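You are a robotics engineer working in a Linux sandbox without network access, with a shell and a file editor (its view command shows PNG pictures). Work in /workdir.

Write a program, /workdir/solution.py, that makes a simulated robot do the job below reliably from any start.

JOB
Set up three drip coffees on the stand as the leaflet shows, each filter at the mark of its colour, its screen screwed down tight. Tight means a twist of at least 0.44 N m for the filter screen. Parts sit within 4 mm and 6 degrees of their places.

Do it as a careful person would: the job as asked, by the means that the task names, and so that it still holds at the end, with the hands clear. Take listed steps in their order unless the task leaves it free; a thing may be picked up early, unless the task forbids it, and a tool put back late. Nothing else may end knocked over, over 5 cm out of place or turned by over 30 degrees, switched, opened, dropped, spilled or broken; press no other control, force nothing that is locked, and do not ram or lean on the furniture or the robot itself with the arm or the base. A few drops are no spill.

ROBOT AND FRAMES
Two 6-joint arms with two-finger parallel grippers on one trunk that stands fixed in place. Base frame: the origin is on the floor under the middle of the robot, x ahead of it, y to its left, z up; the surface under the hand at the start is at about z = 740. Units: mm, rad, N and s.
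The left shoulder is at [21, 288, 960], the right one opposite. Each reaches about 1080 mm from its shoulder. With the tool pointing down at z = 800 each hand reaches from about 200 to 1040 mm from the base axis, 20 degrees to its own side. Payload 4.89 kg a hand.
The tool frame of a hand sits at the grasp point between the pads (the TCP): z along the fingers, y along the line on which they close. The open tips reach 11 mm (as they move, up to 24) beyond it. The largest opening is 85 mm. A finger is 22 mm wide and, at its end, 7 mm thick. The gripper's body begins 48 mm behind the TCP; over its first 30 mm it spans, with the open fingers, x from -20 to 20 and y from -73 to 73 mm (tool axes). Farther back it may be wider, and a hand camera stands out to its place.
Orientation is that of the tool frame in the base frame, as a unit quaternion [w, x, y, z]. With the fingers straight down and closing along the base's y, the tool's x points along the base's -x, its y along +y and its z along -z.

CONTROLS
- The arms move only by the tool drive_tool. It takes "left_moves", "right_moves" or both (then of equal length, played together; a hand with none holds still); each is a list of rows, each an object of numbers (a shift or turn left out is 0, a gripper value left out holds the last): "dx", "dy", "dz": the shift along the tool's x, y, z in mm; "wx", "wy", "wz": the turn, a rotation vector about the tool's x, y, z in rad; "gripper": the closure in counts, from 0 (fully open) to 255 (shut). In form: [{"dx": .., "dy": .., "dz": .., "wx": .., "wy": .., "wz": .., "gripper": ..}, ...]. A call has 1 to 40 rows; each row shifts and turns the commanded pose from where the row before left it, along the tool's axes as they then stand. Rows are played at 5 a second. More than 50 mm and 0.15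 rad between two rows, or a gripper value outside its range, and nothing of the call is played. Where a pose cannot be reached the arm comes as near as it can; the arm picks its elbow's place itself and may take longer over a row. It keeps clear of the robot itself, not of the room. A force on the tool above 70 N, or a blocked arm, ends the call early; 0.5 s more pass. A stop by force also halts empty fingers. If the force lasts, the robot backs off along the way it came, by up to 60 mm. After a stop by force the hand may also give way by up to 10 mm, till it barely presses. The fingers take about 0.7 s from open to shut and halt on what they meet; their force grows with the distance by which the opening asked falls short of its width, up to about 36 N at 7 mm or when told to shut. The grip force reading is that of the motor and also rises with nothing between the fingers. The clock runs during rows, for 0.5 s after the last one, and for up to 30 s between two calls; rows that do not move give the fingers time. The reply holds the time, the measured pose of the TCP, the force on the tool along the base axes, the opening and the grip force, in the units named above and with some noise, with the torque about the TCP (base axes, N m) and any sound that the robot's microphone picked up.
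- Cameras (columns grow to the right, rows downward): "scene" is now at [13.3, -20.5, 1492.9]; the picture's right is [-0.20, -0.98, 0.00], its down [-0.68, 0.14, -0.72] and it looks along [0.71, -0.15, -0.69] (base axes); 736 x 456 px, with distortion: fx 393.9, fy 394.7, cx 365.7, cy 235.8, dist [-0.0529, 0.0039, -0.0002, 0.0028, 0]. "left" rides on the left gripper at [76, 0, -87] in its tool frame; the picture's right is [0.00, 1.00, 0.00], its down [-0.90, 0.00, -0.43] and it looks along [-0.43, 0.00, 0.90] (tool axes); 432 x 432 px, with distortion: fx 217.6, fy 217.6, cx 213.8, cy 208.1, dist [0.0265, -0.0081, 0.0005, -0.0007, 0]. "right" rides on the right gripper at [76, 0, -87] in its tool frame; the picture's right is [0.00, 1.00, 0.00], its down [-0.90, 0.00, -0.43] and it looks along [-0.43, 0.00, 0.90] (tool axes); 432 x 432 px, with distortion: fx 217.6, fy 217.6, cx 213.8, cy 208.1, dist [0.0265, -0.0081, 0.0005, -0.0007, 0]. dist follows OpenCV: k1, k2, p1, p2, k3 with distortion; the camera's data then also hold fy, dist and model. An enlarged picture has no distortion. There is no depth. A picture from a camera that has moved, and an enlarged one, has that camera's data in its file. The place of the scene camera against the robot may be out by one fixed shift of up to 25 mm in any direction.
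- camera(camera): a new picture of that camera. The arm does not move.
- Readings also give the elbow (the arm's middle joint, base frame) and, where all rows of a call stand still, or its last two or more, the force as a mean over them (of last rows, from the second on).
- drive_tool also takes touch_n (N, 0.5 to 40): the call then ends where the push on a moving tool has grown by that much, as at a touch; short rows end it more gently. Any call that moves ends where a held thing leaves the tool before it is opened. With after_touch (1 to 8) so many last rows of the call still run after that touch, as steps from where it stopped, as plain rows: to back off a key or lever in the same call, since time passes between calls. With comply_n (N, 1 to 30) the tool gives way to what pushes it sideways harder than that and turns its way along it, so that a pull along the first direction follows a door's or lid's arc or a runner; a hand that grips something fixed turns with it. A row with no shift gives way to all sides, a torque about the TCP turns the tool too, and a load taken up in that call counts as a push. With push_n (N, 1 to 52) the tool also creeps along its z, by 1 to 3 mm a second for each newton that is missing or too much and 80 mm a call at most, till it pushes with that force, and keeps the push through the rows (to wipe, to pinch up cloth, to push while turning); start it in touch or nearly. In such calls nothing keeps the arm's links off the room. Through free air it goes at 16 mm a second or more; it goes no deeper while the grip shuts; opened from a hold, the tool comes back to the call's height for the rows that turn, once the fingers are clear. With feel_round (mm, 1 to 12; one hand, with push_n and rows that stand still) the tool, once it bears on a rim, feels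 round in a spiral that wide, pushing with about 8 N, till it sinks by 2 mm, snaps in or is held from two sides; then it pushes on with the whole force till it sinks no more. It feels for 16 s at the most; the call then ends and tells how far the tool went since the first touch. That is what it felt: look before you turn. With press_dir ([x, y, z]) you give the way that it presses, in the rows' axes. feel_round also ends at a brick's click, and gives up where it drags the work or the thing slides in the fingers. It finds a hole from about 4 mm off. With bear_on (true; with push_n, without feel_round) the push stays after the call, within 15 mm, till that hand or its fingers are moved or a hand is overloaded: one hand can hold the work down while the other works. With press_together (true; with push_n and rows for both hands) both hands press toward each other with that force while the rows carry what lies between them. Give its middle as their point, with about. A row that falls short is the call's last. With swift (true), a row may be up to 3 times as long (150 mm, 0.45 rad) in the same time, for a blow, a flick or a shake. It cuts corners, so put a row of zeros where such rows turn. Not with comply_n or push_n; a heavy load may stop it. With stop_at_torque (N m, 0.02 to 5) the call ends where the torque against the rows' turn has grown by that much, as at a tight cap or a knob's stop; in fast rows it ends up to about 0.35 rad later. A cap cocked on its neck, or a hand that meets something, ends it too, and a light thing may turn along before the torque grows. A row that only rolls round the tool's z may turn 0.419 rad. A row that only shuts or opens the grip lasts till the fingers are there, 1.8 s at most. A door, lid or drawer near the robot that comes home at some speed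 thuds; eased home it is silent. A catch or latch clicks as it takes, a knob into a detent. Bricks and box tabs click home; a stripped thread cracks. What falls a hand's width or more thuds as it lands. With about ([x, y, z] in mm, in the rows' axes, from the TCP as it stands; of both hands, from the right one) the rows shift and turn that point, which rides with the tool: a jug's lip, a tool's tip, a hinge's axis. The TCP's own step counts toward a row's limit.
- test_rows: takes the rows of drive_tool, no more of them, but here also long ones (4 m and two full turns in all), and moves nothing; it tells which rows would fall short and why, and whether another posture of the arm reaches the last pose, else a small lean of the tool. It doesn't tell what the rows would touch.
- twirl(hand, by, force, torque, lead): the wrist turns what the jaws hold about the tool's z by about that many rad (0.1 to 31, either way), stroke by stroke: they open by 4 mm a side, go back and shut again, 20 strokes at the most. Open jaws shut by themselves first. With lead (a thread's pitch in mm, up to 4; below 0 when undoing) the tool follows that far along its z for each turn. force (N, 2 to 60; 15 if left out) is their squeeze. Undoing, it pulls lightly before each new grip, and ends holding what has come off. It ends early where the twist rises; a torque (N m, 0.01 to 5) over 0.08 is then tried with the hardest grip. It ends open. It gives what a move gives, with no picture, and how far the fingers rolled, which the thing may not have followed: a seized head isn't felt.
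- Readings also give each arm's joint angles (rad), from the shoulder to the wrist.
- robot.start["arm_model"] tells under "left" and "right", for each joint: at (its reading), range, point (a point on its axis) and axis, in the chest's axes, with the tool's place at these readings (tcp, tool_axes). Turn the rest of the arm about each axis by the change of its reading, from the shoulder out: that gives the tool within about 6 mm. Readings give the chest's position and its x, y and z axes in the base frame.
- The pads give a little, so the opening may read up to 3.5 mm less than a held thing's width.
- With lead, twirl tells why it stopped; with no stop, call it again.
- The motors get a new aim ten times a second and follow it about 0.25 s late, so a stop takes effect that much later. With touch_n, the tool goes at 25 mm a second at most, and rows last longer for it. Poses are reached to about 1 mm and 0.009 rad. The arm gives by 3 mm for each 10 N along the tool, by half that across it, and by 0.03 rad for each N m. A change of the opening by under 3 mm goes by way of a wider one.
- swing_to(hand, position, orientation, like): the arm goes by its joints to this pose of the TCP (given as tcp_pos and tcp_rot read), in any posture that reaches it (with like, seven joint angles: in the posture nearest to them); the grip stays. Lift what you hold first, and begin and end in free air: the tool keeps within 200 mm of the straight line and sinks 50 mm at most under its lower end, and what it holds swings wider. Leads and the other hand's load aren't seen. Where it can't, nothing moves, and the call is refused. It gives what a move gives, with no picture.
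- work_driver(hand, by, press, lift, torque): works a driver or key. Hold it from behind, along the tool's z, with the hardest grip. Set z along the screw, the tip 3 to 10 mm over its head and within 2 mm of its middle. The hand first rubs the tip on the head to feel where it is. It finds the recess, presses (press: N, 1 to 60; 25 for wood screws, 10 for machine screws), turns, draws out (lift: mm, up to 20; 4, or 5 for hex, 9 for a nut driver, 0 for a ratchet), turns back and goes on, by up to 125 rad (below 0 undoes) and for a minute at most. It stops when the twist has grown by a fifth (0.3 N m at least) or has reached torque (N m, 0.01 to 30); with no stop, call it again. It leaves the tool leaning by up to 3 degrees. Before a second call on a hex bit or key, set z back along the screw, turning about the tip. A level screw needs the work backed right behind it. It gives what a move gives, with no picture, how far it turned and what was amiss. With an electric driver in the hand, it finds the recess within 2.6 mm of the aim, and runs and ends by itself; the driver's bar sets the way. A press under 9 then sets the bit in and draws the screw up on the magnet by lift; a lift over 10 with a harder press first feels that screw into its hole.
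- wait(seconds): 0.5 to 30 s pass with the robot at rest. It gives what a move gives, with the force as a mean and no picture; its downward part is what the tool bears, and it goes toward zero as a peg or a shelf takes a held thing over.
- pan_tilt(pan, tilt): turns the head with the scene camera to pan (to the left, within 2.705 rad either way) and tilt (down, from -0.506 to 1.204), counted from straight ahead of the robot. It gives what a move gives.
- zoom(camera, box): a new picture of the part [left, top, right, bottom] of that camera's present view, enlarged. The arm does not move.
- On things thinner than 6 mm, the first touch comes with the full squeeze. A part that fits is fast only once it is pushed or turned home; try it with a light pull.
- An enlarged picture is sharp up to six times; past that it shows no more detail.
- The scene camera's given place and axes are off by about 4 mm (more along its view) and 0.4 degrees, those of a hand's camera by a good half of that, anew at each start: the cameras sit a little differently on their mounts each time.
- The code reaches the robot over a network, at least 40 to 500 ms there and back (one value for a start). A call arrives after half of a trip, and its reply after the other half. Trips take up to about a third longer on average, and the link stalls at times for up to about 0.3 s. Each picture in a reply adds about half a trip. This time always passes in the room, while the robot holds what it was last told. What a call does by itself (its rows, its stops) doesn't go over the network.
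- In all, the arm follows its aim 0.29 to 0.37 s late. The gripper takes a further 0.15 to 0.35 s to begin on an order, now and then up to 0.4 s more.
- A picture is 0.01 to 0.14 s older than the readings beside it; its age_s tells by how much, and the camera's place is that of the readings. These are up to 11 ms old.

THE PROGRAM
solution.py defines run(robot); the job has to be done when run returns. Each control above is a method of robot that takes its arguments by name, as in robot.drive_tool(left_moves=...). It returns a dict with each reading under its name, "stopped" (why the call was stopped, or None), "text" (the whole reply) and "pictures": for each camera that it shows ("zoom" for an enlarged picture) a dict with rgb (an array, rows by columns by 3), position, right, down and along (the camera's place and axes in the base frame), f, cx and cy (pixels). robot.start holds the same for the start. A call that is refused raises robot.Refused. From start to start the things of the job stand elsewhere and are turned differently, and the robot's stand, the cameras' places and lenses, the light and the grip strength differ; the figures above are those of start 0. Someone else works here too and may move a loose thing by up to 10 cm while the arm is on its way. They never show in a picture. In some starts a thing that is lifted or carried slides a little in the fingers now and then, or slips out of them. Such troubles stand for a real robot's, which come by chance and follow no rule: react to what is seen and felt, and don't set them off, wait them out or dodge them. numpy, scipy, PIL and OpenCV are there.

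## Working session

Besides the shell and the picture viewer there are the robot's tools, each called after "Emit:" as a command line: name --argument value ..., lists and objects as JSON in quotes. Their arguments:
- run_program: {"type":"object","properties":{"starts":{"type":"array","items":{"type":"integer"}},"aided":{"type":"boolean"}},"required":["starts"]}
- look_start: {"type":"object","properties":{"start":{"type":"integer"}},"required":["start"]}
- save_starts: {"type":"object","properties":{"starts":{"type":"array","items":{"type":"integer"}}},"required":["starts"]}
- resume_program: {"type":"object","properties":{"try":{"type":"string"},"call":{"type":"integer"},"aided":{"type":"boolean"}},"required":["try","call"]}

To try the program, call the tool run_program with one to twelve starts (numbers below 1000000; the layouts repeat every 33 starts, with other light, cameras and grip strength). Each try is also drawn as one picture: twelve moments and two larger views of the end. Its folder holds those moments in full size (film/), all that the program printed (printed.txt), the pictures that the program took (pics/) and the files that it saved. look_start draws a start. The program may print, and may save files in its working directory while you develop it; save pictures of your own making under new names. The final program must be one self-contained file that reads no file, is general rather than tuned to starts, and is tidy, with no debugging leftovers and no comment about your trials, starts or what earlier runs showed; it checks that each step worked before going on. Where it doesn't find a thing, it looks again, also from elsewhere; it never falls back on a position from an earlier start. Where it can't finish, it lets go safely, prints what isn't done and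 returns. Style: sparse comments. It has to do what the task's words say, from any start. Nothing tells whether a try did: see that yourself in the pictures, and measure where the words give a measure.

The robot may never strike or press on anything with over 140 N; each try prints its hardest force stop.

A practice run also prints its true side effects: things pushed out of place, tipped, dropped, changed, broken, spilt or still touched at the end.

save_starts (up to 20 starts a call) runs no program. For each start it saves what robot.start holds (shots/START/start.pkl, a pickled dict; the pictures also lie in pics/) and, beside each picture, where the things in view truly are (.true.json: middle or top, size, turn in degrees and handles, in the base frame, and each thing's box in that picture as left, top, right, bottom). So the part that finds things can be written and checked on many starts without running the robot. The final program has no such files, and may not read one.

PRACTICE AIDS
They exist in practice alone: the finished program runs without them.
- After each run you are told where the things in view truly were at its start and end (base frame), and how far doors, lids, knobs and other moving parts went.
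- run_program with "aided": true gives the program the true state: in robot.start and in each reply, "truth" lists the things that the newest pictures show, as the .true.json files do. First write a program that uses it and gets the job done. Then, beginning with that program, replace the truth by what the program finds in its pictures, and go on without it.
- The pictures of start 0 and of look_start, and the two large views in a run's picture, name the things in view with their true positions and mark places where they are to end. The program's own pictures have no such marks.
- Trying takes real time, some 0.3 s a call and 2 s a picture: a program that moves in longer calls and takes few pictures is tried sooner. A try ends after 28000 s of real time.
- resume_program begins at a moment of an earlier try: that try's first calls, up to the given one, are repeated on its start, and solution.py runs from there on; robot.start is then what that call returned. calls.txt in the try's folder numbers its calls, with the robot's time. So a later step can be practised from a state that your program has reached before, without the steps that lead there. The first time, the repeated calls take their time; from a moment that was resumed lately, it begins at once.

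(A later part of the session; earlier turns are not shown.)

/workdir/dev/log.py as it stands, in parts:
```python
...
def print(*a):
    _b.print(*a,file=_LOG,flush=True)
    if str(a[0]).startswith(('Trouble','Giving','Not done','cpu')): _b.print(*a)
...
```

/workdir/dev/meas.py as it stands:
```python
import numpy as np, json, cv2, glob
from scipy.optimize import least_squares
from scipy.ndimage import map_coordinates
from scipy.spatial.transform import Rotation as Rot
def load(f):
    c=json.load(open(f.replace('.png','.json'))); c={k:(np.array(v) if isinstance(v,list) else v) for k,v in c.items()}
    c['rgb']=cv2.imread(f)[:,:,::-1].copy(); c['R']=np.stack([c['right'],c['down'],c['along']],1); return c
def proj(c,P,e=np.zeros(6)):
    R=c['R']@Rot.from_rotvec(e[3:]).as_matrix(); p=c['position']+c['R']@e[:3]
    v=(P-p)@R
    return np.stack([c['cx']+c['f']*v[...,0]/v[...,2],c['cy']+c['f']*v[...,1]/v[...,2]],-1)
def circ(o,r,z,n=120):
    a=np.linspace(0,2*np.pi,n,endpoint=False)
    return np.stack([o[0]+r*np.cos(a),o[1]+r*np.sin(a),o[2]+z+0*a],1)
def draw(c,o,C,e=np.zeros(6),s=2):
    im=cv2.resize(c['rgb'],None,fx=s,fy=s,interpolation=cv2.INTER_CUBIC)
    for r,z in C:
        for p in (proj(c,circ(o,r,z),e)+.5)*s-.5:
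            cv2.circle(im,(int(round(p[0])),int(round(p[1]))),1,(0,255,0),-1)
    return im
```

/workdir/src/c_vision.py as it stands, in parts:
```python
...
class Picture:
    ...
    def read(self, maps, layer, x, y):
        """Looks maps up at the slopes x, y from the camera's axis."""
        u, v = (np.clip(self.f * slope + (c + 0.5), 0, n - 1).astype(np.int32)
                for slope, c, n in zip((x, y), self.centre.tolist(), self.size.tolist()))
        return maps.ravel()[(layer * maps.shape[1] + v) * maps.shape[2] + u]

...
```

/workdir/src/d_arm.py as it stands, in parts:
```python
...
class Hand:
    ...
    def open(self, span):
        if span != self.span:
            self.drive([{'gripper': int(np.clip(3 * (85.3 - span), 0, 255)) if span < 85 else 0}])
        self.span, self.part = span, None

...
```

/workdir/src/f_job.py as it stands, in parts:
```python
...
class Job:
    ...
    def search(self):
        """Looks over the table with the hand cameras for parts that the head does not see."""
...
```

```bash
cd /workdir; ls runs/018_start11/pics | head -20; ls runs/018_start11/pics | wc -l; cat runs/018_start11/pics/$(ls runs/018_start11/pics | grep json | sed -n 30p) | head -c 900; echo; grep -v "  tw " runs/018_start11/log.txt | cut -c1-170 | sed -n 5,110p
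```

```text
000_left.json
000_left.png
000_right.json
000_right.png
000_scene.json
000_scene.png
005_zoom.json
005_zoom.png
006_zoom.json
006_zoom.png
007_zoom.json
007_zoom.png
008_zoom.json
008_zoom.png
011_zoom.json
011_zoom.png
014_zoom.json
014_zoom.png
016_zoom.json
016_zoom.png
276
{"position": [17.8, 0.0, 1496.9], "right": [0.0004, -1.0, 0.0], "down": [-0.6611, -0.0002, -0.7503], "along": [0.7503, 0.0003, -0.6611], "f": 483.0, "cx": 334.3, "cy": 247.7, "age_s": 0.091}
   90/ 195 #28 stand [ 824.44 -119.99  752.      0.      0.      4.71] ['red', 'gold', 'blue'] table [ 609.02 -118.11    0.  ] leaflet [1017.36 -155.08    0.  ] boards [[
   90/ 195 #28 PICK glass [784. 403. 780.] left head 330 lean 30
  #33 measure glass 0.74 [785.7 403.9 773.2] moved [ 0.  -0.3 -2.1] tilt 0.7 truth d=[-0.3 -0.1 -2.8] tilt 0
    feel left False short [-1.1  1.2  0.1] F [-0.4, 0.3, -0.6]
  117/ 227 #37 PLACE glass [ 832.2 -214.   788. ] 2 head 285
  stand [ 824.35 -119.77  752.      0.      0.      4.71] truth d=[-0.7  0.2  0. ] tilt 0
  #42 measure glass 0.73 [ 829.5 -213.9  810.7] moved [-0.5  0.3  0. ] tilt 1.0 truth d=[-0.5  0.1 -3.3] tilt 1
    held [-10.4   0.4  29. ] [ 29.4  -0.5 -49.2] open 55.5
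    aim [-0.11 -0.52]
    feel left True short [ 1.  -1.3  2.4] F [0.8, 0.3, -0.2]
  #52 measure glass 0.68 [ 829.4 -213.1  789.9] moved [-3.9  1.3  1.2] tilt 1.9 truth d=[-2.6  0.9 -0.1] tilt 5
  142/ 291 #52 PICK glass [969. 198. 781.] left head 315 lean 30
  #56 measure glass 0.75 [967.2 197.7 778.9] moved [ 0.  -0.2 -0.4] tilt 10.2 truth d=[-0.8 -0.3 -1.1] tilt 10
    feel left False short [-0.9 -0.9 -0.8] F [0.0, 0.8, -0.8]
  160/ 330 #60 PLACE glass [ 832.3 -119.8  788. ] 1 head 285
  stand [ 824.07 -119.77  752.      0.      0.      4.71] truth d=[-0.9  0.2  0. ] tilt 0
  #65 measure glass 0.76 [ 831.  -121.1  815.6] moved [-0.4  0.5 -1.6] tilt 1.6 truth d=[-1.  -0.1 -2.4] tilt 1
    held [-10.8   0.2  26.3] [ 29.9   0.3 -48.9] open 53.9
    aim [ 0.35 -0.24]
    feel left True short [0.6 0.6 2. ] F [0.1, 0.0, 0.1]
  #75 measure glass 0.79 [ 832.9 -120.1  787.5] moved [ 0.4 -1.6  1.8] tilt 1.3 truth d=[-0.1 -1.1 -0.5] tilt 0
  183/ 387 #75 PICK glass [746.  64. 781.] right head 90 lean 0
  #80 measure glass 0.65 [742.   62.9 782.8] moved [ 0.4 -0.2 -0.3] tilt 0.4 truth d=[ 0.  -1.1 -1.2] tilt 0
    feel right False short [-2.1  1.1 -0.5] F [-0.2, 0.2, -0.2]
  207/ 425 #84 PLACE glass [832.  -25.8 788. ] 0 head 75
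  stand [ 824.71 -120.44  752.      0.      0.      4.71] truth d=[-0.3 -0.4 -0. ] tilt 0
  #88 measure glass 0.70 [835.1 -25.7 816.5] moved [-0.2 -0.1  0.4] tilt 0.0 truth d=[ 0.1 -1.7 -0.5] tilt 1
    held [-0.6 -0.2 24.6] [  0.2   0.  -57.3] open 54.4
    aim [0.24 0.23]
    feel right True short [-1.6 -1.3  3.9] F [-0.1, 0.5, 0.7]
  #95 measure glass 0.65 [831.9 -28.1 787.1] moved [ 0.5 -0.1  0. ] tilt 0.5 truth d=[-0.1 -1.1 -0.9] tilt 0
  225/ 464 #95 PICK gold saucer [942. 321. 754.] left head 75 lean 20
  #100 measure gold saucer 0.85 [935.5 319.2 757.8] moved [ 0.  -0.5 -1.2] tilt 1.4 truth d=[-0.5  0.2  0.8] tilt 0
    aim [-0.45 -0.36]
    feel left False short [-0.5 -0.6 -0.6] F [-0.2, -0.3, 0.1]
  254/ 504 #109 PLACE gold saucer [ 833.5 -120.8  826.5] 1 head 15
  #112 measure glass 0.76 [ 833.  -119.1  787.5] moved [-0.5  1.8 -0.5] tilt 0.7 truth d=[-0.  -0.1 -0.5] tilt 0
  #114 measure gold saucer 0.81 [ 834.6 -118.9  849.3] moved [-0.5 -0.4 -0.4] tilt 1.8 truth d=[-0.4  0.1  0.3] tilt 2
    held [-3.9  0.2 11.9] [ 21.   -0.8 -53.3] open 79.3
    aim [-0.59  0.37]
    feel left True short [1.  0.8 6.1] F [-0.2, -1.2, 0.5]
  #124 measure gold saucer 0.88 [ 834.5 -118.8  827. ] moved [-0.1 -0.2  0.4] tilt 0.4 truth d=[-0.5  0.2  0. ] tilt 0
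  278/ 566 #124 PICK red saucer [817. 186. 755.] left head 315 lean 0
  #128 measure red saucer 0.85 [812.3 185.  757.4] moved [-0.1 -0.1  2.6] tilt 0.4 truth d=[-0.7 -0.   0.4] tilt 0
    aim [0.31 0.05]
    feel left False short [-0.7 -0.2  1. ] F [0.1, -0.6, 0.4]
  305/ 618 #135 PLACE red saucer [832.  -27.8 826.5] 0 head 300
  #137 measure glass 0.82 [831.1 -26.4 787.6] moved [-0.9  1.3 -0.4] tilt 1.2 truth d=[-0.9  0.6 -0.4] tilt 0
  #139 measure red saucer 0.78 [830.2 -28.9 848.2] moved [-0.3 -0.6  1.8] tilt 4.0 truth d=[-0.8  0.1  0.2] tilt 4
    held [0.1 0.6 9.4] [  0.4  -4.  -57.2] open 79.7
    aim [ 0.16 -0.08]
    feel left True short [0.4 1.  5.9] F [-0.2, -0.6, 2.2]
  #145 measure red saucer 0.87 [831.3 -25.7 826.5] moved [ 0.  -0.4 -0.5] tilt 0.2 truth d=[-0.7  0.3 -0.5] tilt 0
  320/ 670 #145 PICK blue saucer [683. 309. 751.] right head 225 lean 0
  #150 measure blue saucer 0.88 [685.5 313.8 756.7] moved [-0.1  0.3  0.4] tilt 20.4 truth d=[ 0.5 -0.2  0.7] tilt 21
    aim [ 0.24 -0.16]
    feel right False short [ 0.6 -1.  -0.5] F [0.5, 0.4, 0.5]
  349/ 725 #157 PLACE blue saucer [ 829.3 -214.   826.5] 2 head 120
  #159 measure glass 0.62 [ 831.  -212.5  789.4] moved [1.7 1.5 1.4] tilt 0.7 truth d=[-1.   1.5 -0.6] tilt 5
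  #161 measure blue saucer 0.85 [ 831.7 -210.3  845.7] moved [ 0.4 -1.1  0.3] tilt 3.9 truth d=[ 0.7 -1.3 -0.3] tilt 4
    held [-1.1 -0.2 10.8] [  0.7   3.6 -57.2] open 79.2
    aim [-1.45 -0.74]
    feel right True short [ 0.5 -0.5  7.8] F [-0.2, 0.3, 0.5]
  #170 measure blue saucer 0.84 [ 829.7 -212.5  848.9] moved [ 0.  -0.2  0.4] tilt 2.0 truth d=[-0.3 -0.5 -0.1] tilt 2
    held [-1.3 -0.3 10.3] [  2.5   4.1 -57.1] open 79.2
    aim [-0.5  0. ]
    feel right True short [0.6 0.1 7.3] F [-0.6, -0.1, -0.1]
  #179 measure blue saucer 0.82 [ 831.  -211.6  848.8] moved [ 0.2  0.5 -0.2] tilt 3.7 truth d=[-0.  -0.6 -0.2] tilt 4
    held [-1.   0.1 10.6] [  6.1   4.4 -56.8] open 79.2
    aim [-0.63  0.6 ]
    feel right True short [0.2 0.7 8.7] F [-1.1, 0.5, -0.2]
  #188 measure blue saucer 0.82 [ 831.6 -211.8  848.6] moved [ 0.2 -0.1 -0.2] tilt 0.9 truth d=[ 0.6 -0.8  0.6] tilt 1
    held [-1.2  0.2 10.8] [  7.2   4.4 -56.7] open 79.2
    aim [-0.05  0.25]
    feel right True short [ 1.1 -0.3  7.5] F [0.3, -1.2, 0.2]
  #195 measure blue saucer 0.82 [ 829.4 -211.3  849. ] moved [-0.1  0.   0. ] tilt 0.6 truth d=[ 0.4 -0.3  0. ] tilt 1
    held [-1.2  0.1 10.8] [  7.5   4.3 -56.6] open 79.2
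    aim [-0.5  -0.56]
    feel right True short [-0.7 -0.7  8. ] F [0.1, 0.9, -0.3]
  #204 measure blue saucer 0.84 [ 830.2 -213.6  849.3] moved [ 0.1 -0.1  0. ] tilt 2.6 truth d=[ 0.2 -0.6  0.3] tilt 3
    held [-1.3  0.2 10.8] [ 10.2   4.3 -56.2] open 79.2
    aim [ 0.08 -0.33]
    feel right True short [1.3 0.5 9.5] F [-0.5, 0.0, 1.1]
Trouble: the blue saucer does not go home
  425/ 909 #208 PLACE blue saucer [ 704.  -193.1  749.5] None head 105
  #212 measure blue saucer 0.86 [ 702.8 -192.   766.7] moved [-0.2 -0.5  0.1] tilt 4.3 truth d=[-0.2 -1.  -0.3] tilt 4
    held [-1.8 -0.2 10.6] [ 10.6   4.3 -56.1] open 79.2
    aim [-0.13 -0.14]
    feel right True short [ 1.3 -0.1  5. ] F [0.2, 1.3, -0.3]
  #217 measure blue saucer 0.91 [ 705.7 -192.8  749.6] moved [0.2 0.3 0. ] tilt 0.1 truth d=[ 0.7 -0.8  0.6] tilt 0
  447/ 969 #224 stand [ 824.71 -120.44  752.      0.      0.      4.71] ['red', 'gold', 'blue'] table [ 609.16 -117.47    0.  ] leaflet [ 1.01643e+03 -1.55480e+02  1.0000
  truth [('blue filter cup', [675.0, -411.0, 770.0], 13)]
  447/ 969 #224 PICK blue saucer [ 701. -191.  754.] right head 300 lean 0
  #227 measure blue saucer 0.79 [ 705.  -192.8  749.6] moved [-0.3  0.2 -0.2] tilt 0.1 truth d=[ 0.  -0.8  0.6] tilt 0
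    aim [0.19 0.24]
    feel right True short [-0.4 -0.9  4.9] F [0.8, 1.2, 1.3]
Trouble: the fingers missed the blue saucer
  485/1042 #240 stand [ 824.71 -120.44  752.      0.      0.      4.71] ['red', 'gold', 'blue'] table [ 609.21 -117.5     0.  ] leaflet [1017.39 -155.01    0.  ] boards [
  truth [('blue filter cup', [675.0, -411.0, 770.0], 13)]
  485/1043 #240 PICK blue saucer [ 671. -184.  754.] right head 75 lean 0
  #243 measure blue saucer 0.90 [ 676.  -186.1  749.6] moved [ 0.1 -0.5  0.1] tilt 0.1 truth d=[ 0.  -1.1  0.6] tilt 0
    aim [0.27 0.18]
    feel right False short [-0.1 -1.2  0.1] F [0.4, -0.3, 0.3]
  519/1078 #249 PLACE blue saucer [ 831.  -212.5  826.5] 2 head 75
  #252 measure glass 0.57 [ 831.6 -212.5  789.3] moved [0.6 0.  1.3] tilt 1.5 truth d=[-0.4  1.5 -0.7] tilt 5
  #254 measure blue saucer 0.84 [ 833.2 -212.   850.9] moved [ 0.2 -0.4  0.3] tilt 1.1 truth d=[ 0.2 -1.  -0.1] tilt 1
```

```bash
cd /workdir; for d in 003 004 005; do echo == $d; cut -c1-200 runs/${d}_start3/printed.txt | head -60; done; cat dev/m1.py | tail -30; cat dev/m2.py
```

```text
== 003
right move [ 500 -300 1000] err [-0.5  1.   0.9] 0.0 F [0.1, -0.4, 0.7] T [-0.01, -0.02, -0.02] open 85.0 t 1.6
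t: 1.6
left_tcp_pos: [541.3, 144.9, 1070.8]
left_tcp_rot: [0.0, 0.0, 1.0, 0.0]
left_ft_force: [0.4, 0.2, 0.4]
left_wrist_torque: [-0.01, 0.02, -0.02]
left_opening: 85.3
left_finger_force: 0.0
left_joint angles: [0.274, 0.122, 0.0, 1.625, 1.749, 1.571, 0.276]
left_elbow: [108.6, 398.7, 1380.1]
right_tcp_pos: [499.5, -299.0, 1000.9]
right_tcp_rot: [0.0, 0.0, 1.0, 0.0]
right_ft_force: [0.1, -0.4, 0.7]
right_wrist_torque: [-0.01, -0.02, -0.02]
right_opening: 85.0
right_finger_force: 0.1
right_joint angles: [-0.03, -0.072, 0.0, 2.009, 1.939, 1.571, -0.03]
right_elbow: [31.6, -410.1, 1381.5]
right joints allow a turn about the tool's z of: [2.967, -2.967]
chest position: [0.0, -0.1, 960.0]
chest axes: [[1.0, 0.0, 0.0], [0.0, 1.0, 0.0], [0.0, 0.0, 1.0]]
head pan, tilt: [-0.176, 0.808]
dict_keys(['stopped', 'text', 't', 'left_tcp_pos', 'left_tcp_rot', 'left_ft_force', 'left_wrist_torque', 'left_opening', 'left_finger_force', 'left_joint angles', 'left_elbow', 'right_tcp_pos', 'right
right move [ 724.8 -318.   878. ] err [ 1.8 -0.3  0.2] 0.23 F [0.7, -0.6, -0.5] T [-0.02, -0.01, 0.0] open 85.0 t 3.7
right move [ 594.7 -318.   863.8] err [-0.8 -0.7 -1.2] 0.52 F [0.2, -0.2, -0.7] T [-0.04, 0.01, 0.0] open 85.0 t 5.5
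right move [ 533.3 -318.   828. ] err [-0.6  1.   0.8] 0.33 F [0.4, 0.1, -0.3] T [0.01, 0.02, -0.01] open 85.0 t 7.2
right move [ 600 -450  950] err [-0.7 -0.6 -1.1] 0.2 F [0.2, -0.1, -0.7] T [0.04, -0.01, 0.0] open 85.0 t 9.6
right move [ 815.8 -493.   882. ] err [-0.7 -0.1  1.5] 0.34 F [-0.6, 1.3, 0.6] T [-0.01, 0.01, 0.03] open 85.0 t 11.5
right move [ 685.7 -493.   867.8] err [ 1.1  0.6 -0. ] 0.7 F [-0.3, -0.5, 0.3] T [0.03, 0.0, 0.0] open 85.0 t 13.0
right move [ 605.  -493.   837.1] err [ 0.9 -0.7 -1.3] 0.35 F [0.6, 0.0, 0.3] T [-0.01, -0.01, 0.01] open 85.0 t 14.6
right move [ 572.3 -591.   821. ] err [ 1.   0.9 -0.3] 0.13 F [0.1, 0.5, -0.3] T [0.01, 0.03, 0.01] open 85.0 t 17.0
right move [ 633.7 -591.   856.8] err [-1.6 -0.3 -0.1] 0.31 F [-1.0, 0.4, -0.2] T [0.0, -0.01, 0.0] open 85.0 t 19.7
right move [ 763.8 -591.   871. ] err [-0.1  0.9 -1. ] 0.54 F [0.2, 0.1, 0.4] T [0.02, 0.0, -0.01] open 85.0 t 21.4
right move [ 500 -500 1000] err [ 0.6 -1.2  0.9] 0.11 F [0.9, 0.4, 0.6] T [0.0, 0.0, -0.02] open 85.0 t 24.0
left move [813.8 136.  870. ] err [ 0.1 -0.4 -0.7] 0.23 F [0.5, -1.3, 0.1] T [0.06, 0.01, 0.02] open 85.3 t 26.5
left move [683.7 136.  855.8] err [ 1.1  0.1 -3.1] 0.51 F [0.5, -0.1, -0.6] T [0.01, -0.01, 0.0] open 85.3 t 28.1
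left move [622.3 136.  820. ] err [-0.8 -1.   2.8] 0.47 F [-0.1, -0.2, -0.5] T [-0.01, 0.0, -0.01] open 85.3 t 29.7
left move [722.  272.  852.1] err [-0.7  1.4  2. ] 0.13 F [0.0, 0.4, 0.4] T [-0.02, 0.0, 0.01] open 85.3 t 31.5
left move [802.7 272.  882.8] err [ 1.8  0.4 -0.1] 0.27 F [-0.5, 0.3, 0.3] T [-0.05, -0.02, 0.01] open 85.3 t 33.3
left move [932.7 272.  917. ] err [-2.6 -1.1 -0.6] 0.28 F [0.9, -0.7, -0.1] T [0.03, 0.01, -0.01] open 85.3 t 34.9
left move [821.6 -70.  966.3] err [17.8 56.  -7.3] 0.38 F [0.3, -0.5, 0.2] T [0.03, 0.01, 0.04] open 85.3 t 37.9
60.13553786277771
== 004
left move [858 272 930] err [ 2.3  0.5 -0.6] 0.16 F [0.1, 0.5, -0.5] T [0.0, 0.01, 0.02] open 85.3 t 2.7
left move [858 272 840] err [-1.   0.1  1. ] 0.0 F [0.8, 0.0, 0.3] T [0.02, 0.0, 0.0] open 85.3 t 4.0
left move [858 272 840] err [ 0.1 -0.1 -1.3] 0.0 F [0.2, 0.2, -0.9] T [0.0, -0.02, 0.01] open 85.3 t 5.1
left move [858 272 810] err [-1.3 -0.8  0.7] 0.0 F [-0.2, -0.6, -0.9] T [0.01, 0.0, -0.02] open 85.3 t 6.2
left grip 255 55.2 44.4 [-0.8, 0.1, 1.4] 8.5
left move [858 272 930] err [-2.3  0.2  0.2] 0.0 F [0.4, 0.0, -1.4] T [-0.01, -0.01, 0.01] open 55.2 t 9.8
left move [833. -70. 930.] err [ 0.5 29.1 -0.5] 0.34 F [-0.4, -0.4, -1.9] T [0.03, 0.0, -0.01] open 55.2 t 12.4
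left move [833. -70. 837.] err [ 0.5  1.5 -2.3] 0.36 F [0.6, -0.4, -0.8] T [0.03, 0.01, -0.03] open 55.2 t 13.7
left move [833. -70. 837.] err [1.2 0.  0.4] 0.49 F [-0.5, 0.3, -1.4] T [-0.02, 0.01, 0.02] open 55.2 t 15.2
  stopped stopped in row 9 (left hand): the force on the tool changed by as much as was asked; the commanded pose now lies on the row's line, as far along as the tool got
left move [833. -70. 800.] err [-0.3  0.  15.1] 0.23 F [-0.8, 0.4, 0.1] T [-0.01, 0.02, 0.02] open 55.2 t 17.5
['t: 17.5', 'left_tcp_pos: [832.7, -70.0, 815.1]']
left grip 0 85.5 0.0 [0.7, 0.1, 0.1] 19.1
left move [803. -50. 930.] err [ 0.6 -0.6  0.6] 0.0 F [-0.1, 0.0, -0.4] T [0.01, -0.05, 0.01] open 85.5 t 20.6
left move [739 136 930] err [0.6 0.4 2. ] 0.34 F [0.0, -0.4, 0.2] T [-0.04, -0.01, 0.01] open 85.5 t 22.5
left move [739 136 794] err [ 1.2 -0.6 -4.7] 0.11 F [0.2, -0.3, -0.9] T [-0.02, -0.01, 0.0] open 85.5 t 24.0
left move [739 136 794] err [ 0.  -0.5  0.9] 0.0 F [0.2, 0.3, 0.8] T [0.06, -0.01, 0.0] open 85.5 t 24.9
left move [739 136 764] err [-0.9  1.5  1.2] 0.11 F [-0.7, -0.7, 0.1] T [-0.04, 0.0, -0.01] open 85.5 t 26.2
left grip 255 79.2 44.7 [-0.6, -0.7, -0.9] 28.3
left move [739 136 930] err [-1.6 -2.   2. ] 0.16 F [0.1, 0.1, 0.3] T [-0.02, 0.01, 0.0] open 79.2 t 30.1
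left move [833. -70. 930.] err [-7.2 15.8 -0.4] 6.84 F [0.1, -1.2, -0.2] T [0.02, 0.0, -0.02] open 79.2 t 33.5
left move [833. -70. 856.] err [ 1.5  1.  -0.3] 0.49 F [0.3, -0.4, -0.1] T [0.01, -0.03, 0.04] open 79.2 t 34.6
left move [833. -70. 856.] err [-0.9 -0.1 -0.3] 0.36 F [0.2, 0.4, -0.1] T [-0.02, 0.0, 0.01] open 79.2 t 36.4
  stopped stopped in row 9 (left hand): the force on the tool changed by as much as was asked; the commanded pose now lies on the row's line, as far along as the tool got
left move [833. -70. 819.] err [ 0.6 -0.5 15.4] 0.5 F [-0.2, 1.3, 0.0] T [-0.01, -0.01, 0.0] open 79.2 t 38.8
['t: 38.8', 'left_tcp_pos: [833.6, -70.5, 834.4]']
left grip 0 85.3 0.0 [0.2, 0.4, -0.3] 40.2
left move [803. -50. 930.] err [-1.   1.2  0.3] 0.0 F [-0.6, 0.2, 0.6] T [0.01, -0.01, -0.02] open 85.3 t 41.5
left move [600 300 950] err [ 1.2 -1.7  0.1] 0.36 F [-0.7, 0.3, 1.1] T [-0.01, 0.0, 0.02] open 85.3 t 44.8
    T coffee stand [825.0, -70.0, 752.0] -90.0 0 [740.0, 764.0]
    T milk glass [1020.0, 222.0, 776.0] 105.0 0 [740.0, 812.0]
    T red drip saucer [833.0, -70.0, 827.0] 99.0 0 [817.0, 836.0]
    T milk glass [834.0, -70.0, 788.0] -179.0 0 [752.0, 824.0]
    T gold drip saucer [727.0, 353.0, 757.0] 59.0 0 [748.0, 767.0]
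    T milk glass [940.0, -12.0, 776.0] 172.0 0 [740.0, 812.0]
right move [ 692 -116  950] err [ 1.6 -1.6 -0.7] 0.0 F [0.7, 0.2, -0.2] T [-0.01, 0.02, -0.01] open 85.0 t 48.0
right move [ 692 -116  815] err [-0.9  3.3  0.9] 0.0 F [-0.5, 0.7, 0.1] T [0.0, 0.01, 0.0] open 85.0 t 50.4
right move [ 692 -116  815] err [ 0.2 -0.6 -0.4] 0.0 F [0.3, -0.3, 0.4] T [-0.02, 0.0, 0.02] open 85.0 t 51.3
right move [ 692 -116  785] err [-0.8 -1.4  0.9] 0.0 F [0.5, -0.5, -1.1] T [0.0, -0.01, -0.01] open 85.0 t 52.4
right grip 255 55.4 44.7 [0.2, 0.8, 0.3] 54.6
right move [ 692 -116  950] err [ 0.5 -0.4  0.1] 0.0 F [0.3, -0.3, -0.2] T [-0.01, 0.03, -0.06] open 55.4 t 56.3
right move [833. -70. 950.] err [ 1.2  2.9 -0.3] 0.0 F [0.3, 0.1, -0.1] T [-0.01, 0.04, -0.03] open 55.1 t 57.9
right move [833. -70. 894.] err [ 1.3 -2.  -0.2] 0.0 F [1.0, -0.1, -0.5] T [0.06, -0.01, 0.0] open 55.1 t 59.0
right move [833. -70. 894.] err [-0.1 -0.1 -0.6] 0.0 F [-0.3, 0.3, -1.2] T [-0.01, -0.01, 0.0] open 55.1 t 60.0
  stopped stopped in row 8 (right hand): the force on the tool changed by as much as was asked; the commanded pose now lies on the row's line, as far along as the tool got
right move [833. -70. 857.] err [-2.6 -0.2 16. ] 0.16 F [0.9, 0.7, -0.2] T [0.02, -0.06, 0.03] open 55.1 t 62.1
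['t: 62.1', 'left_tcp_pos: [601.3, 298.3, 950.0]']
right grip 0 84.9 0.0 [0.4, -0.4, 0.5] 63.8
right move [803. -90. 950.] err [-0.2 -1.   0.3] 0.11 F [0.5, -0.2, -0.1] T [0.01, 0.02, -0.02] open 84.9 t 65.2
    T coffee stand [825.0, -70.0, 752.0] -90.0 0 [740.0, 764.0]
    T milk glass [1020.0, 222.0, 776.0] 105.0 0 [740.0, 812.0]
    T red drip saucer [833.0, -70.0, 827.0] 99.0 0 [817.0, 836.0]
    T red filter cup [650.0, -318.0, 765.0] -58.0 0 [740.0, 790.0]
    T milk glass [834.0, -70.0, 788.0] -179.0 0 [752.0, 824.0]
    T gold drip saucer [727.0, 353.0, 757.0] 59.0 0 [748.0, 767.0]
    T gold filter cup [831.0, -70.0, 852.0] 8.0 0 [827.0, 877.0]
    T milk glass [940.0, -12.0, 776.0] 172.0 0 [740.0, 812.0]
    T blue filter cup [970.0, -380.0, 765.0] 14.0 0 [740.0, 790.0]
right move [ 741 -493  960] err [-0.3  3.   2.7] 0.34 F [0.1, -0.5, 0.3] T [0.01, 0.01, -0.01] open 51.8 t 68.2
right move [ 741 -493  830] err [ 2.  -0.2 -2.3] 0.23 F [0.6, -0.7, -0.1] T [-0.03, -0.04, -0.02] open 51.8 t 69.7
== 005
go [200. 100. -80.] 6 0 t 2.8 err [-0.3 -1.2  0.6] rot [0. 0. 0.] [0.119, 0.559, 0.0, 1.37, 1.929, 1.571, 0.119]
wait t 3.9 err [-0.4 -1.1  0.6] rot [0. 0. 0.] [0.119, 0.559, 0.0, 1.368, 1.929, 1.571, 0.119]
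wait t 5.2 err [-0.4 -1.2  0.6] rot [0. 0. 0.] [0.119, 0.559, 0.0, 1.368, 1.929, 1.571, 0.119]
wait t 7.7 err [-0.4 -1.1  0.6] rot [0. 0. 0.] [0.119, 0.559, 0.0, 1.368, 1.929, 1.571, 0.119]
go [0. 0. 0.] 1 0 t 9.5 err [-0.2 -0.1  0.6] rot [0. 0. 0.] [0.12, 0.56, 0.0, 1.367, 1.927, 1.571, 0.12]
go [0. 0. 0.] 1 0 t 10.4 err [-0.2 -0.2  0.6] rot [0. 0. 0.] [0.119, 0.56, 0.0, 1.367, 1.927, 1.571, 0.12]
go [0.5 0.  0. ] 1 0 t 11.3 err [-0.7 -0.2  0.6] rot [0. 0. 0.] [0.12, 0.56, 0.0, 1.367, 1.927, 1.571, 0.12]
go [0.5 0.  0. ] 1 0 t 12.2 err [-1.2 -0.2  0.6] rot [0. 0. 0.] [0.12, 0.56, 0.0, 1.367, 1.927, 1.571, 0.119]
go [0.5 0.  0. ] 1 0 t 13.2 err [-0.6  0.6 -0.1] rot [0. 0. 0.] [0.12, 0.564, 0.0, 1.365, 1.927, 1.571, 0.12]
go [0.5 0.  0. ] 1 0 t 14.1 err [-0.1  0.   1. ] rot [0. 0. 0.] [0.12, 0.564, 0.0, 1.36, 1.923, 1.571, 0.12]
go [0.  0.5 0. ] 1 0 t 15.0 err [-0.7  0.6 -0.3] rot [0. 0. 0.] [0.122, 0.565, 0.0, 1.361, 1.927, 1.571, 0.122]
go [0.  0.5 0. ] 1 0 t 15.9 err [0. 0. 0.] rot [0. 0. 0.] [0.12, 0.567, 0.0, 1.36, 1.925, 1.571, 0.12]
go [0.  0.5 0. ] 1 0 t 16.8 err [0.3 0.7 0.1] rot [0. 0. 0.] [0.122, 0.567, 0.0, 1.358, 1.925, 1.571, 0.122]
go [0.  0.5 0. ] 1 0 t 17.7 err [-0.6  1.4 -0.3] rot [0. 0. 0.] [0.124, 0.567, 0.0, 1.36, 1.925, 1.571, 0.124]
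go [ 0. -1.  0.] 1 0 t 18.6 err [-0.1  0.4  0. ] rot [0. 0. 0.] [0.122, 0.567, 0.0, 1.36, 1.925, 1.571, 0.122]
go [ 0. -1.  0.] 1 0 t 19.7 err [-0.4  0.5  0. ] rot [0. 0. 0.] [0.12, 0.565, 0.0, 1.361, 1.927, 1.571, 0.12]
go [ 0. -1.  0.] 1 0 t 20.6 err [-0.5  0.5  0.2] rot [0. 0. 0.] [0.119, 0.564, 0.0, 1.363, 1.927, 1.571, 0.119]
go [ 0. -1.  0.] 1 0 t 21.5 err [0.3 0.4 0.2] rot [0. 0. 0.] [0.117, 0.565, 0.0, 1.361, 1.925, 1.571, 0.117]
go [ 0.  0. -5.] 1 0 t 22.4 err [0.3 0.1 0. ] rot [0. 0. 0.] [0.117, 0.569, 0.0, 1.368, 1.937, 1.571, 0.117]
go [ 0.  0. -5.] 1 0 t 23.3 err [0.1 0.2 0.3] rot [0. 0. 0.] [0.117, 0.572, 0.0, 1.375, 1.948, 1.571, 0.117]
go [ 0.  0. -5.] 1 0 t 24.2 err [0.2 0.4 0.2] rot [0. 0. 0.] [0.117, 0.578, 0.0, 1.381, 1.958, 1.571, 0.117]
go [ 0.  0. -5.] 1 0 t 25.1 err [0.2 0.3 0.1] rot [0. 0. 0.] [0.117, 0.583, 0.0, 1.388, 1.969, 1.571, 0.117]
go [ 0.  0. 20.] 1 0 t 26.1 err [0.  0.1 0. ] rot [0. 0. 0.] [0.117, 0.565, 0.0, 1.361, 1.927, 1.571, 0.117]
wait t 27.2 err [0.  0.2 0. ] rot [0. 0. 0.] [0.117, 0.565, 0.0, 1.361, 1.927, 1.571, 0.117]
go [ 50. 100.   0.] 3 2 t 28.9 err [-0.5 -0.7 -1.4] rot [0. 0. 0.] [0.237, 0.766, 0.0, 1.023, 1.789, 1.571, 0.237]
wait t 30.0 err [-0.5 -0.9 -1.2] rot [0. 0. 0.] [0.237, 0.766, 0.0, 1.025, 1.789, 1.571, 0.237]
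go [  0.   0. -20.] 10 0 t 32.7 err [ 0.2 -0.1 -1.2] rot [0. 0. 0.] [0.237, 0.78, 0.0, 1.049, 1.829, 1.571, 0.237]
wait t 33.7 err [ 0.1 -0.1 -1.1] rot [0. 0. 0.] [0.239, 0.78, 0.0, 1.049, 1.829, 1.571, 0.239]
go [ 0.  0. 20.] 10 0 t 36.4 err [0.1 0.6 0.7] rot [0. 0. 0.] [0.239, 0.768, 0.0, 1.016, 1.784, 1.571, 0.239]
wait t 37.5 err [0.  0.6 0.5] rot [0. 0. 0.] [0.239, 0.768, 0.0, 1.016, 1.784, 1.571, 0.239]
go [  0.   0. -20.] 10 0 t 40.2 err [0.2 0.  0.4] rot [0. 0. 0.] [0.239, 0.78, 0.0, 1.047, 1.827, 1.571, 0.239]
wait t 41.3 err [0.2 0.  0.7] rot [0. 0. 0.] [0.239, 0.78, 0.0, 1.047, 1.827, 1.571, 0.239]
go [ -50. -100.    0.] 3 2 t 43.0 err [-1.5 -0.6  0. ] rot [0. 0. 0.] [0.115, 0.578, 0.0, 1.395, 1.974, 1.571, 0.115]
wait t 44.0 err [-1.5 -0.4 -0.1] rot [0. 0. 0.] [0.115, 0.578, 0.0, 1.395, 1.972, 1.571, 0.117]
go [ 50. 100.   0.] 3 2 t 45.8 err [-0.9  0.2 -1. ] rot [0. 0. 0.] [0.239, 0.778, 0.0, 1.052, 1.831, 1.571, 0.239]
wait t 46.9 err [-1.   0.2 -1.1] rot [0. 0. 0.] [0.239, 0.778, 0.0, 1.054, 1.831, 1.571, 0.239]
right grip 0 85.0 0.0 [0.1, 0.6, -0.8] 47.8
right grip 10 82.2 0.0 [0.2, 0.2, -0.4] 49.4
right grip 20 78.5 0.1 [-1.0, -0.8, -0.7] 50.9
right grip 40 72.4 0.0 [0.0, 0.1, 1.0] 52.9
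right grip 60 65.2 0.0 [0.3, -0.4, -0.1] 54.2
right grip 80 58.1 0.0 [0.2, -0.1, 0.3] 55.5
right grip 100 52.0 0.0 [0.4, 0.2, -0.1] 57.4
right grip 120 45.0 0.1 [-0.9, -0.8, -0.2] 58.7
right grip 140 38.2 0.0 [0.5, -0.1, -0.1] 60.0
right grip 160 31.9 0.1 [0.4, -0.8, -0.7] 61.8
right grip 180 25.1 0.1 [-0.7, 0.5, -0.3] 62.9
right grip 200 18.3 0.0 [0.3, 0.5, 0.3] 64.7
right grip 220 11.3 0.1 [0.8, 0.3, -0.2] 66.0
right grip 240 5.0 0.1 [0.5, -0.5, 0.5] 67.9
right grip 255 0.0 32.6 [-0.7, -0.1, 0.1] 69.2
{'stopped': None, 'text': 'every row is in reach', 'every row is in reach': '', 'pictures': {}}
{'stopped': None, 'text': 'every row is in reach', 'every row is in reach': '', 'pictures': {}}
 'rim_o':[('027',31,398,-1,403),('029',37,399,118,361),('032',44,398,223,301)],
 'rim_i':[('027',42,387,11,393),('029',48,387,127,354)],
 'ring_o':[('027',72,356,53,365),('029',79,356,142,331),('032',84,357,None,284)],
 'ring_i':[('027',82,347,63,356),('029',87,348,149,326)],
 'floor':[('027',90,338,73,348),('029',None,None,None,305),('032',None,None,None,259)],
 'wallfoot':[('029',46,393,80,None),('032',45,394,163,None)]}),
'glass':((858,272,748),{
 'rim_o':[('039',72,361,53,371),('036',79,353,259,426),('034',97,343,None,394)],
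 'rim_i':[('039',84,348,None,357),('036',91,342,269,418)],
 'milk':[('039',125,305,115,312),('036',124,306,113,246),('034',122,311,134,191)],
 'milkbot':[('036',None,None,80,None),('034',127,305,76,None)],
 'foot':[('036',None,None,53,None),('034',115,316,39,None)]})}
cams={}
def cam(n):
    if n not in cams: cams[n]=load(D+n+'_zoom.png')
    return cams[n]
names=[(k,c) for k in obs for c in obs[k][1]]
x0=np.r_[np.zeros(12),np.zeros(10),np.tile([20.,20.],len(names))]
def res(x):
    out=[x[:3]/2,x[3:6]/.004,x[6:9]/2,x[9:12]/.004,x[12:22]/.3]
    for i,(k,c) in enumerate(names):
        j=list(obs).index(k); o=np.array(obs[k][0],float); o[:2]+=x[12+2*j:14+2*j]
        e=x[:6] if j<3 else x[6:12]
        for n,*m in obs[k][1][c]:
            p=proj(cam(n),circ(o,*x[22+2*i:24+2*i],360),e); ex=[p[:,0].min(),p[:,0].max(),p[:,1].min(),p[:,1].max()]
            out.append([a-(b-.5) for a,b in zip(ex,m) if b is not None])
    return np.concatenate(out)
s=least_squares(res,x0,loss='soft_l1')
print(np.round(s.x[:12],4),np.round(s.x[12:22],2),np.std(s.fun))
for i,n in enumerate(names): print(n,np.round(s.x[22+2*i:24+2*i],2))
import sys; sys.path.insert(0,'/workdir/dev')
from meas import *
c=load('/workdir/runs/003_start3/pics/041_zoom.png')
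e=np.array([-.3,-1.87,-.42,.001,.0032,.0042])
R=c['R']@Rot.from_rotvec(e[3:]).as_matrix(); p=c['position']+c['R']@e[:3]
# top view at z=764, 4 px/mm
X,Y=np.meshgrid(np.arange(-70,70,.25),np.arange(-150,150,.25),indexing='ij')
P=np.stack([825+X,-70+Y,764+0*X],-1); uv=proj(c,P,e).astype(np.float32)
im=cv2.remap(c['rgb'],uv[...,0],uv[...,1],cv2.INTER_CUBIC)
for k in range(0,1200,40): cv2.line(im,(k,0),(k,8),(0,0,0))
for k in range(0,560,40): cv2.line(im,(0,k),(8,k),(0,0,0))
cv2.imwrite('/workdir/pics/a.png',im[:,:,::-1])
```

```bash
cd /workdir; grep -v "  tw " runs/018_start16/log.txt | cut -c1-170 | grep -A7 "PLACE glass" | head -70; python - <<'EOF'
import re,glob
for f in sorted(glob.glob('/workdir/runs/0[12][781]_*/log.txt')):
    L=open(f).read().split('\n')
    for i,l in enumerate(L):
        m=re.search(r'PLACE (.*?) \[.*\] (\d) head',l)
        if m and 'glass' in m[1]:
            blk=L[i+1:i+7]
            try:
                err=[float(x) for x in re.search(r'd=\[(.*?)\]',blk[1])[1].split()]
                sh=[float(x) for x in re.search(r'short \[(.*?)\]',blk[4])[1].split()]
                aim=[float(x) for x in re.search(r'\[(.*?)\]',blk[3])[1].split()]
                st=[float(x) for x in re.search(r'd=\[(.*?)\]',blk[0])[1].split()]
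                print(f.split('/')[-2],'foot z %.1f'%(sh[2]-5-err[2]),'off',[round(st[k]-aim[k]+sh[k]-err[k],1) for k in (0,1)],blk[2][8:],blk[5][-50:])
            except Exception as e: pass
EOF
```

```text
  152/ 310 #50 PLACE glass [ 853.8 -159.7  788. ] 2 head 285
Trouble: the stand is not where it was
  156/ 321 #52 PLACE glass [829.5 134.7 784. ] None head 300
  #56 measure glass 0.74 [830.7 135.  798.6] moved [ 0.5  0.8 -0.7] tilt 1.1 truth d=[ 0.7  0.  -2.4] tilt 1
    held [-11.1  -0.8  28.8] [ 29.6   0.  -49.1] open 53.7
    aim [ 0.37 -0.1 ]
    feel left True short [ 0.4 -0.4  3.2] F [1.1, -0.1, 0.9]
  #66 measure glass 0.77 [830.2 133.3 783.3] moved [ 0.7 -1.4  0.5] tilt 1.2 truth d=[ 1.2 -0.7 -0.7] tilt 0
  187/ 421 #73 stand [846.65 -65.66 752.     0.     0.     4.7 ] ['red', 'gold', 'blue'] table [659.34 -65.35   0.  ] leaflet [ 1.03418e+03 -3.96300e+01  3.00000e-02] boa
  truth []
--
  227/ 465 #82 PLACE glass [ 853.8 -159.7  788. ] 2 head 300
  stand [847.22 -65.97 752.     0.     0.     4.7 ] truth d=[0.2 0.  0. ] tilt 0
  #86 measure glass 0.67 [ 855.3 -160.4  815. ] moved [0.  0.2 1.9] tilt 0.3 truth d=[ 0.3  0.6 -3. ] tilt 1
    held [-5.9 -0.1 25.5] [ 19.2  -0.5 -54. ] open 53.4
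    aim [-0.21  0.12]
    feel left False short [ 0.3 -0.3  1.7] F [-0.5, 0.4, 1.1]
  #91 measure glass 0.67 [ 852.8 -160.1  814.2] moved [-0.2  0.8 -0.1] tilt 1.0 truth d=[-1.2  1.9 -2.8] tilt 1
    held [-6.6 -0.3 25.4] [ 20.5  -0.5 -53.5] open 53.4
--
  295/ 625 #111 PLACE glass [ 853.7 -160.1  788. ] 2 head 300
Trouble: the stand is not where it was
  299/ 639 #113 PLACE glass [729.3 -40.5 776. ] None head 300
  #117 measure glass 0.78 [730.2 -38.9 793.4] moved [ 0.1  0.5 -0.8] tilt 1.9 truth d=[ 0.2  0.1 -1.6] tilt 1
    held [-10.5  -0.3  27.5] [ 30.1   0.3 -48.8] open 54.7
    aim [-0.42 -0.41]
    feel left True short [-0.9 -0.4  4.3] F [1.3, -1.0, 0.9]
  #127 measure glass 0.67 [729.6 -41.3 775.3] moved [ 0.8 -0.7  0.3] tilt 1.0 truth d=[ 0.6 -0.3 -0.7] tilt 0
  327/ 738 #133 stand [847.22 -65.97 752.     0.     0.     4.7 ] ['red', 'gold', 'blue'] table [ 6.5957e+02 -6.5700e+01 -1.0000e-02] leaflet [ 1.0341e+03 -3.9660e+01  3.
  truth []
--
  365/ 791 #141 PLACE glass [855.2 -66.1 788. ] 1 head 300
  stand [846.99 -66.   752.     0.     0.     4.7 ] truth d=[-0. -0.  0.] tilt 0
  #145 measure glass 0.79 [854.3 -64.9 812.5] moved [-0.1  0.5 -0.3] tilt 0.5 truth d=[ 0.3  0.1 -1.5] tilt 1
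    held [-4.3 -0.2 29.1] [  9.6  -0.4 -56.5] open 55.4
    aim [ 0.41 -0.27]
    feel left True short [1.  0.2 4.3] F [0.1, -0.1, 1.3]
  #155 measure glass 0.78 [855.4 -66.1 787.1] moved [-0.2 -0.5  0. ] tilt 1.2 truth d=[-0.6  0.9 -0.9] tilt 0
  386/ 840 #155 PICK glass [ 853. -161.  790.] right head 45 lean 10
--
  413/ 879 #165 PLACE glass [856.3  27.9 788. ] 0 head 60
  stand [847.35 -65.69 752.     0.     0.     4.7 ] truth d=[0.3 0.3 0. ] tilt 0
  #169 measure glass 0.76 [854.   28.2 812.2] moved [ 0.1 -0.2 -0.4] tilt 0.3 truth d=[-0.   0.2 -0.8] tilt 0
    held [-3.1  0.2 29.2] [ 10.1  -0.6 -56.4] open 55.1
    aim [ 0.53 -0.69]
    feel right True short [-0.1 -0.1  5.5] F [0.1, -0.4, 1.4]
  #179 measure glass 0.77 [855.2  29.4 787.9] moved [-0.6  0.3  0.2] tilt 1.0 truth d=[-0.8  0.4 -0.1] tilt 0
  435/ 912 #179 PICK glass [726. -41. 780.] right head 75 lean 0
--
  451/ 935 #187 PLACE glass [ 854.4 -159.8  788. ] 2 head 60
  stand [846.52 -65.76 752.     0.     0.     4.7 ] truth d=[-0.5  0.2  0. ] tilt 0
  #191 measure glass 0.72 [ 854.3 -158.2  815.2] moved [0.1 0.7 1. ] tilt 0.2 truth d=[-0.7 -0.2 -0.8] tilt 1
    held [ 1.4 -0.2 24.7] [  0.2   0.3 -57.3] open 54.7
    aim [ 0.54 -0.22]
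    feel right True short [ 0.9 -0.1  4.6] F [0.6, -0.1, 0.9]
  #201 measure glass 0.75 [ 853.5 -160.2  787.3] moved [-0.8 -0.4 -0.6] tilt 0.8 truth d=[-0.5 -0.2 -0.7] tilt 0
  472/ 975 #201 PICK blue saucer [827. 377. 755.] left head 285 lean 30
018_start0 foot z 0.0 off [-1.0, -0.3]  [-12.   1.  26.] [ 40.3  -0.9 -40.7] open 54.0 0.5 -1.3] tilt 0.2 truth d=[-1.1  0.3 -1.6] tilt 0
018_start0 foot z 0.7 off [-0.3, -0.7]  [-11.9   0.1  28.1] [ 30.1   0.1 -48.8] open 55.2 0.8  0.9] tilt 1.2 truth d=[-0.3 -0.2 -0.4] tilt 0
018_start1 foot z 0.5 off [1.0, 0.9]  [-1.  -0.1 22.9] [  0.1  -0.8 -57.3] open 55.3 0.3 -0.4] tilt 0.7 truth d=[-0.5  0.  -0.6] tilt 0
018_start1 foot z 1.2 off [0.8, -0.6]  [-3.3  0.2 27.2] [  9.5  -0.6 -56.5] open 53.9 0.2  0. ] tilt 1.1 truth d=[-1.  -0.  -0.6] tilt 0
018_start1 foot z 1.5 off [0.4, 0.6]  [-7.7 -0.6 23.4] [ 28.1   0.7 -49.9] open 55.3 2.4 -0.5] tilt 2.4 truth d=[-0.2 -0.6  0.1] tilt 0
018_start10 foot z 0.6 off [0.7, -1.4]  [-13.8  -1.   27.7] [ 36.5   0.8 -44.2] open 55.4 0.1 -0.4] tilt 0.4 truth d=[-0.4  1.9 -0.7] tilt 3
018_start10 foot z -1.4 off [-0.3, 0.1]  [-3.4 -0.4 27.4] [  9.    0.3 -56.6] open 55.2 0.4 -1.2] tilt 0.9 truth d=[ 0.3  1.7 -1.4] tilt 0
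018_start10 foot z 3.0 off [1.4, 0.3]  [-6.9  0.1 28.4] [ 19.2  -0.4 -54. ] open 55.2 0.1 -0.6] tilt 0.7 truth d=[-0.3  0.4 -1.4] tilt 1
018_start11 foot z 0.7 off [0.9, -0.7]  [-10.4   0.4  29. ] [ 29.4  -0.5 -49.2] open 55.5 1.3  1.2] tilt 1.9 truth d=[-2.6  0.9 -0.1] tilt 5
018_start11 foot z -0.6 off [0.3, 1.1]  [-10.8   0.2  26.3] [ 29.9   0.3 -48.9] open 53.9 1.6  1.8] tilt 1.3 truth d=[-0.1 -1.1 -0.5] tilt 0
018_start11 foot z -0.6 off [-2.2, -0.2]  [-0.6 -0.2 24.6] [  0.2   0.  -57.3] open 54.4 0.1  0. ] tilt 0.5 truth d=[-0.1 -1.1 -0.9] tilt 0
018_start16 foot z -0.3 off [0.4, -1.0]  [-5.9 -0.1 25.5] [ 19.2  -0.5 -54. ] open 53.4 0.8 -0.1] tilt 1.0 truth d=[-1.2  1.9 -2.8] tilt 1
018_start16 foot z 0.8 off [0.3, 0.4]  [-4.3 -0.2 29.1] [  9.6  -0.4 -56.5] open 55.4 0.5  0. ] tilt 1.2 truth d=[-0.6  0.9 -0.9] tilt 0
018_start16 foot z 1.3 off [-0.3, 0.7]  [-3.1  0.2 29.2] [ 10.1  -0.6 -56.4] open 55.1 0.3  0.2] tilt 1.0 truth d=[-0.8  0.4 -0.1] tilt 0
018_start16 foot z 0.4 off [0.6, 0.5]  [ 1.4 -0.2 24.7] [  0.2   0.3 -57.3] open 54.7 0.4 -0.6] tilt 0.8 truth d=[-0.5 -0.2 -0.7] tilt 0
018_start2 foot z -0.0 off [-0.6, -1.8]  [-15.4  -0.3  26.2] [ 39.9   0.1 -41.1] open 53.6 0.1  0.9] tilt 0.2 truth d=[ 0.1 -0.2 -0.6] tilt 0
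018_start2 foot z -0.8 off [-1.3, 1.2]  [-3.  -0.7 29.4] [  8.6   0.4 -56.6] open 55.1 0.5 -2.7] tilt 0.5 truth d=[-1.2  0.9 -3.5] tilt 0
018_start2 foot z -0.6 off [0.5, 1.0]  [-0.2 -0.1 24.8] [  0.1   0.3 -57.3] open 55.1 0.3 -0.4] tilt 0.3 truth d=[-1.1  0.4 -0.7] tilt 0
018_start4 foot z 0.1 off [0.9, 0.1]  [-12.4  -0.1  24.7] [ 36.3  -0.1 -44.3] open 54.2 0.6 -0.6] tilt 0.5 truth d=[ 0.4  0.5 -1.9] tilt 0
018_start4 foot z 0.7 off [-0.5, 0.5]  [-0.4  0.3 26.6] [  1.4   0.2 -57.3] open 55.2  0.3 0.5] tilt 0.9 truth d=[-0.5 -0.9 -1. ] tilt 0
018_start4 foot z 0.6 off [0.5, -0.4]  [-7.1  0.5 28.5] [ 19.3  -0.2 -54. ] open 55.4 0.5  0.5] tilt 1.0 truth d=[ 0.6 -0.6 -0.5] tilt 0
018_start5 foot z 0.9 off [0.4, 2.0]  [-9.1 -0.1 27.3] [ 28.4   0.6 -49.8] open 55.0 0.5 -0.2] tilt 1.9 truth d=[-1.2  0.1 -0.1] tilt 0
018_start5 foot z -0.3 off [1.4, -0.9]  [-2.8  0.  27.9] [ 10.1   0.2 -56.4] open 54.2 0.8 -1.2] tilt 1.2 truth d=[-0.3  1.  -1.8] tilt 0
018_start5 foot z 0.6 off [0.0, -2.1]  [-5.9 -0.3 25.9] [ 10.3   0.5 -56.4] open 54.5 0.6  0.7] tilt 1.4 truth d=[ 0.2  0.7 -0.3] tilt 0
018_start6 foot z 0.5 off [-0.2, -0.7]  [-6.3 -0.6 28. ] [ 18.5   0.4 -54.2] open 55.0 0.1  1.1] tilt 1.2 truth d=[-0.8  1.8  0.1] tilt 0
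018_start6 foot z -0.5 off [0.9, -0.3]  [-3.8 -0.2 27.7] [ 10.1  -0.1 -56.4] open 55.2 0.1  0. ] tilt 1.0 truth d=[-0.7  0.7  0.1] tilt 0
018_start7 foot z 1.1 off [0.5, -0.2]  [-12.3  -0.2  28.6] [ 29.8   0.4 -48.9] open 54.3  0.3 1.3] tilt 1.2 truth d=[ 0.9 -0.3 -0.4] tilt 0
018_start7 foot z 0.6 off [-0.8, 1.0]  [-1.7 -0.2 29.1] [  9.   -0.1 -56.6] open 55.4 0.8  1.5] tilt 1.3 truth d=[-0.5 -0.6  0.3] tilt 0
018_start7 foot z 1.1 off [0.8, 1.9]  [-1.1 -0.1 23.2] [  0.3   0.  -57.3] open 55.3 0.  -1.3] tilt 0.5 truth d=[-0.2 -0.8 -1.2] tilt 0
018_start8 foot z 0.1 off [1.2, 0.3]  [-9.7 -0.2 28.4] [ 29.6   0.6 -49.1] open 54.3 0.6  0.9] tilt 1.1 truth d=[ 0.5 -0.6 -0.5] tilt 0
018_start8 foot z -0.3 off [1.9, 0.6]  [-0.9  0.7 25.5] [ -0.2   0.2 -57.3] open 54.0 0.3 -0.2] tilt 0.7 truth d=[ 0.  -0.6 -0.6] tilt 0
018_start8 foot z 1.3 off [0.9, -0.2]  [-10.2   0.5  27.7] [ 29.2  -0.4 -49.3] open 55.0 0.7  2.4] tilt 1.0 truth d=[ 0.6 -0.5 -0.6] tilt 0
018_start9 foot z 0.2 off [0.6, -1.9]  [-13.8   0.8  28.4] [ 34.   -0.1 -46.1] open 55.5 0.1  1.4] tilt 0.5 truth d=[-0.7 -1.  -1.1] tilt 0
018_start9 foot z -1.1 off [-0.6, -1.7]  [-3.   0.3 27.1] [  9.    0.3 -56.6] open 54.0 0.3  1.5] tilt 1.1 truth d=[-0.9 -0.3 -0.2] tilt 0
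018_start9 foot z -0.2 off [-0.8, -0.5]  [-8.8  0.1 29.8] [ 19.    0.5 -54.1] open 54.5 0.5  1.1] tilt 1.0 truth d=[-0.5  0.2 -0.8] tilt 0
021_start7 foot z 0.1 off [-0.3, -2.5]  [-6.3 -0.1 27.9] [ 19.1   0.4 -54. ] open 54.7 0.1 -0.5] tilt 1.2 truth d=[-0.4 -0.4 -0.2] tilt 0
021_start8 foot z 1.5 off [0.7, -1.1]  [-10.9  -0.3  29.5] [ 28.8   0.5 -49.5] open 54.4 0.9  2.1] tilt 1.0 truth d=[-0.2 -0.7 -0.7] tilt 0
```

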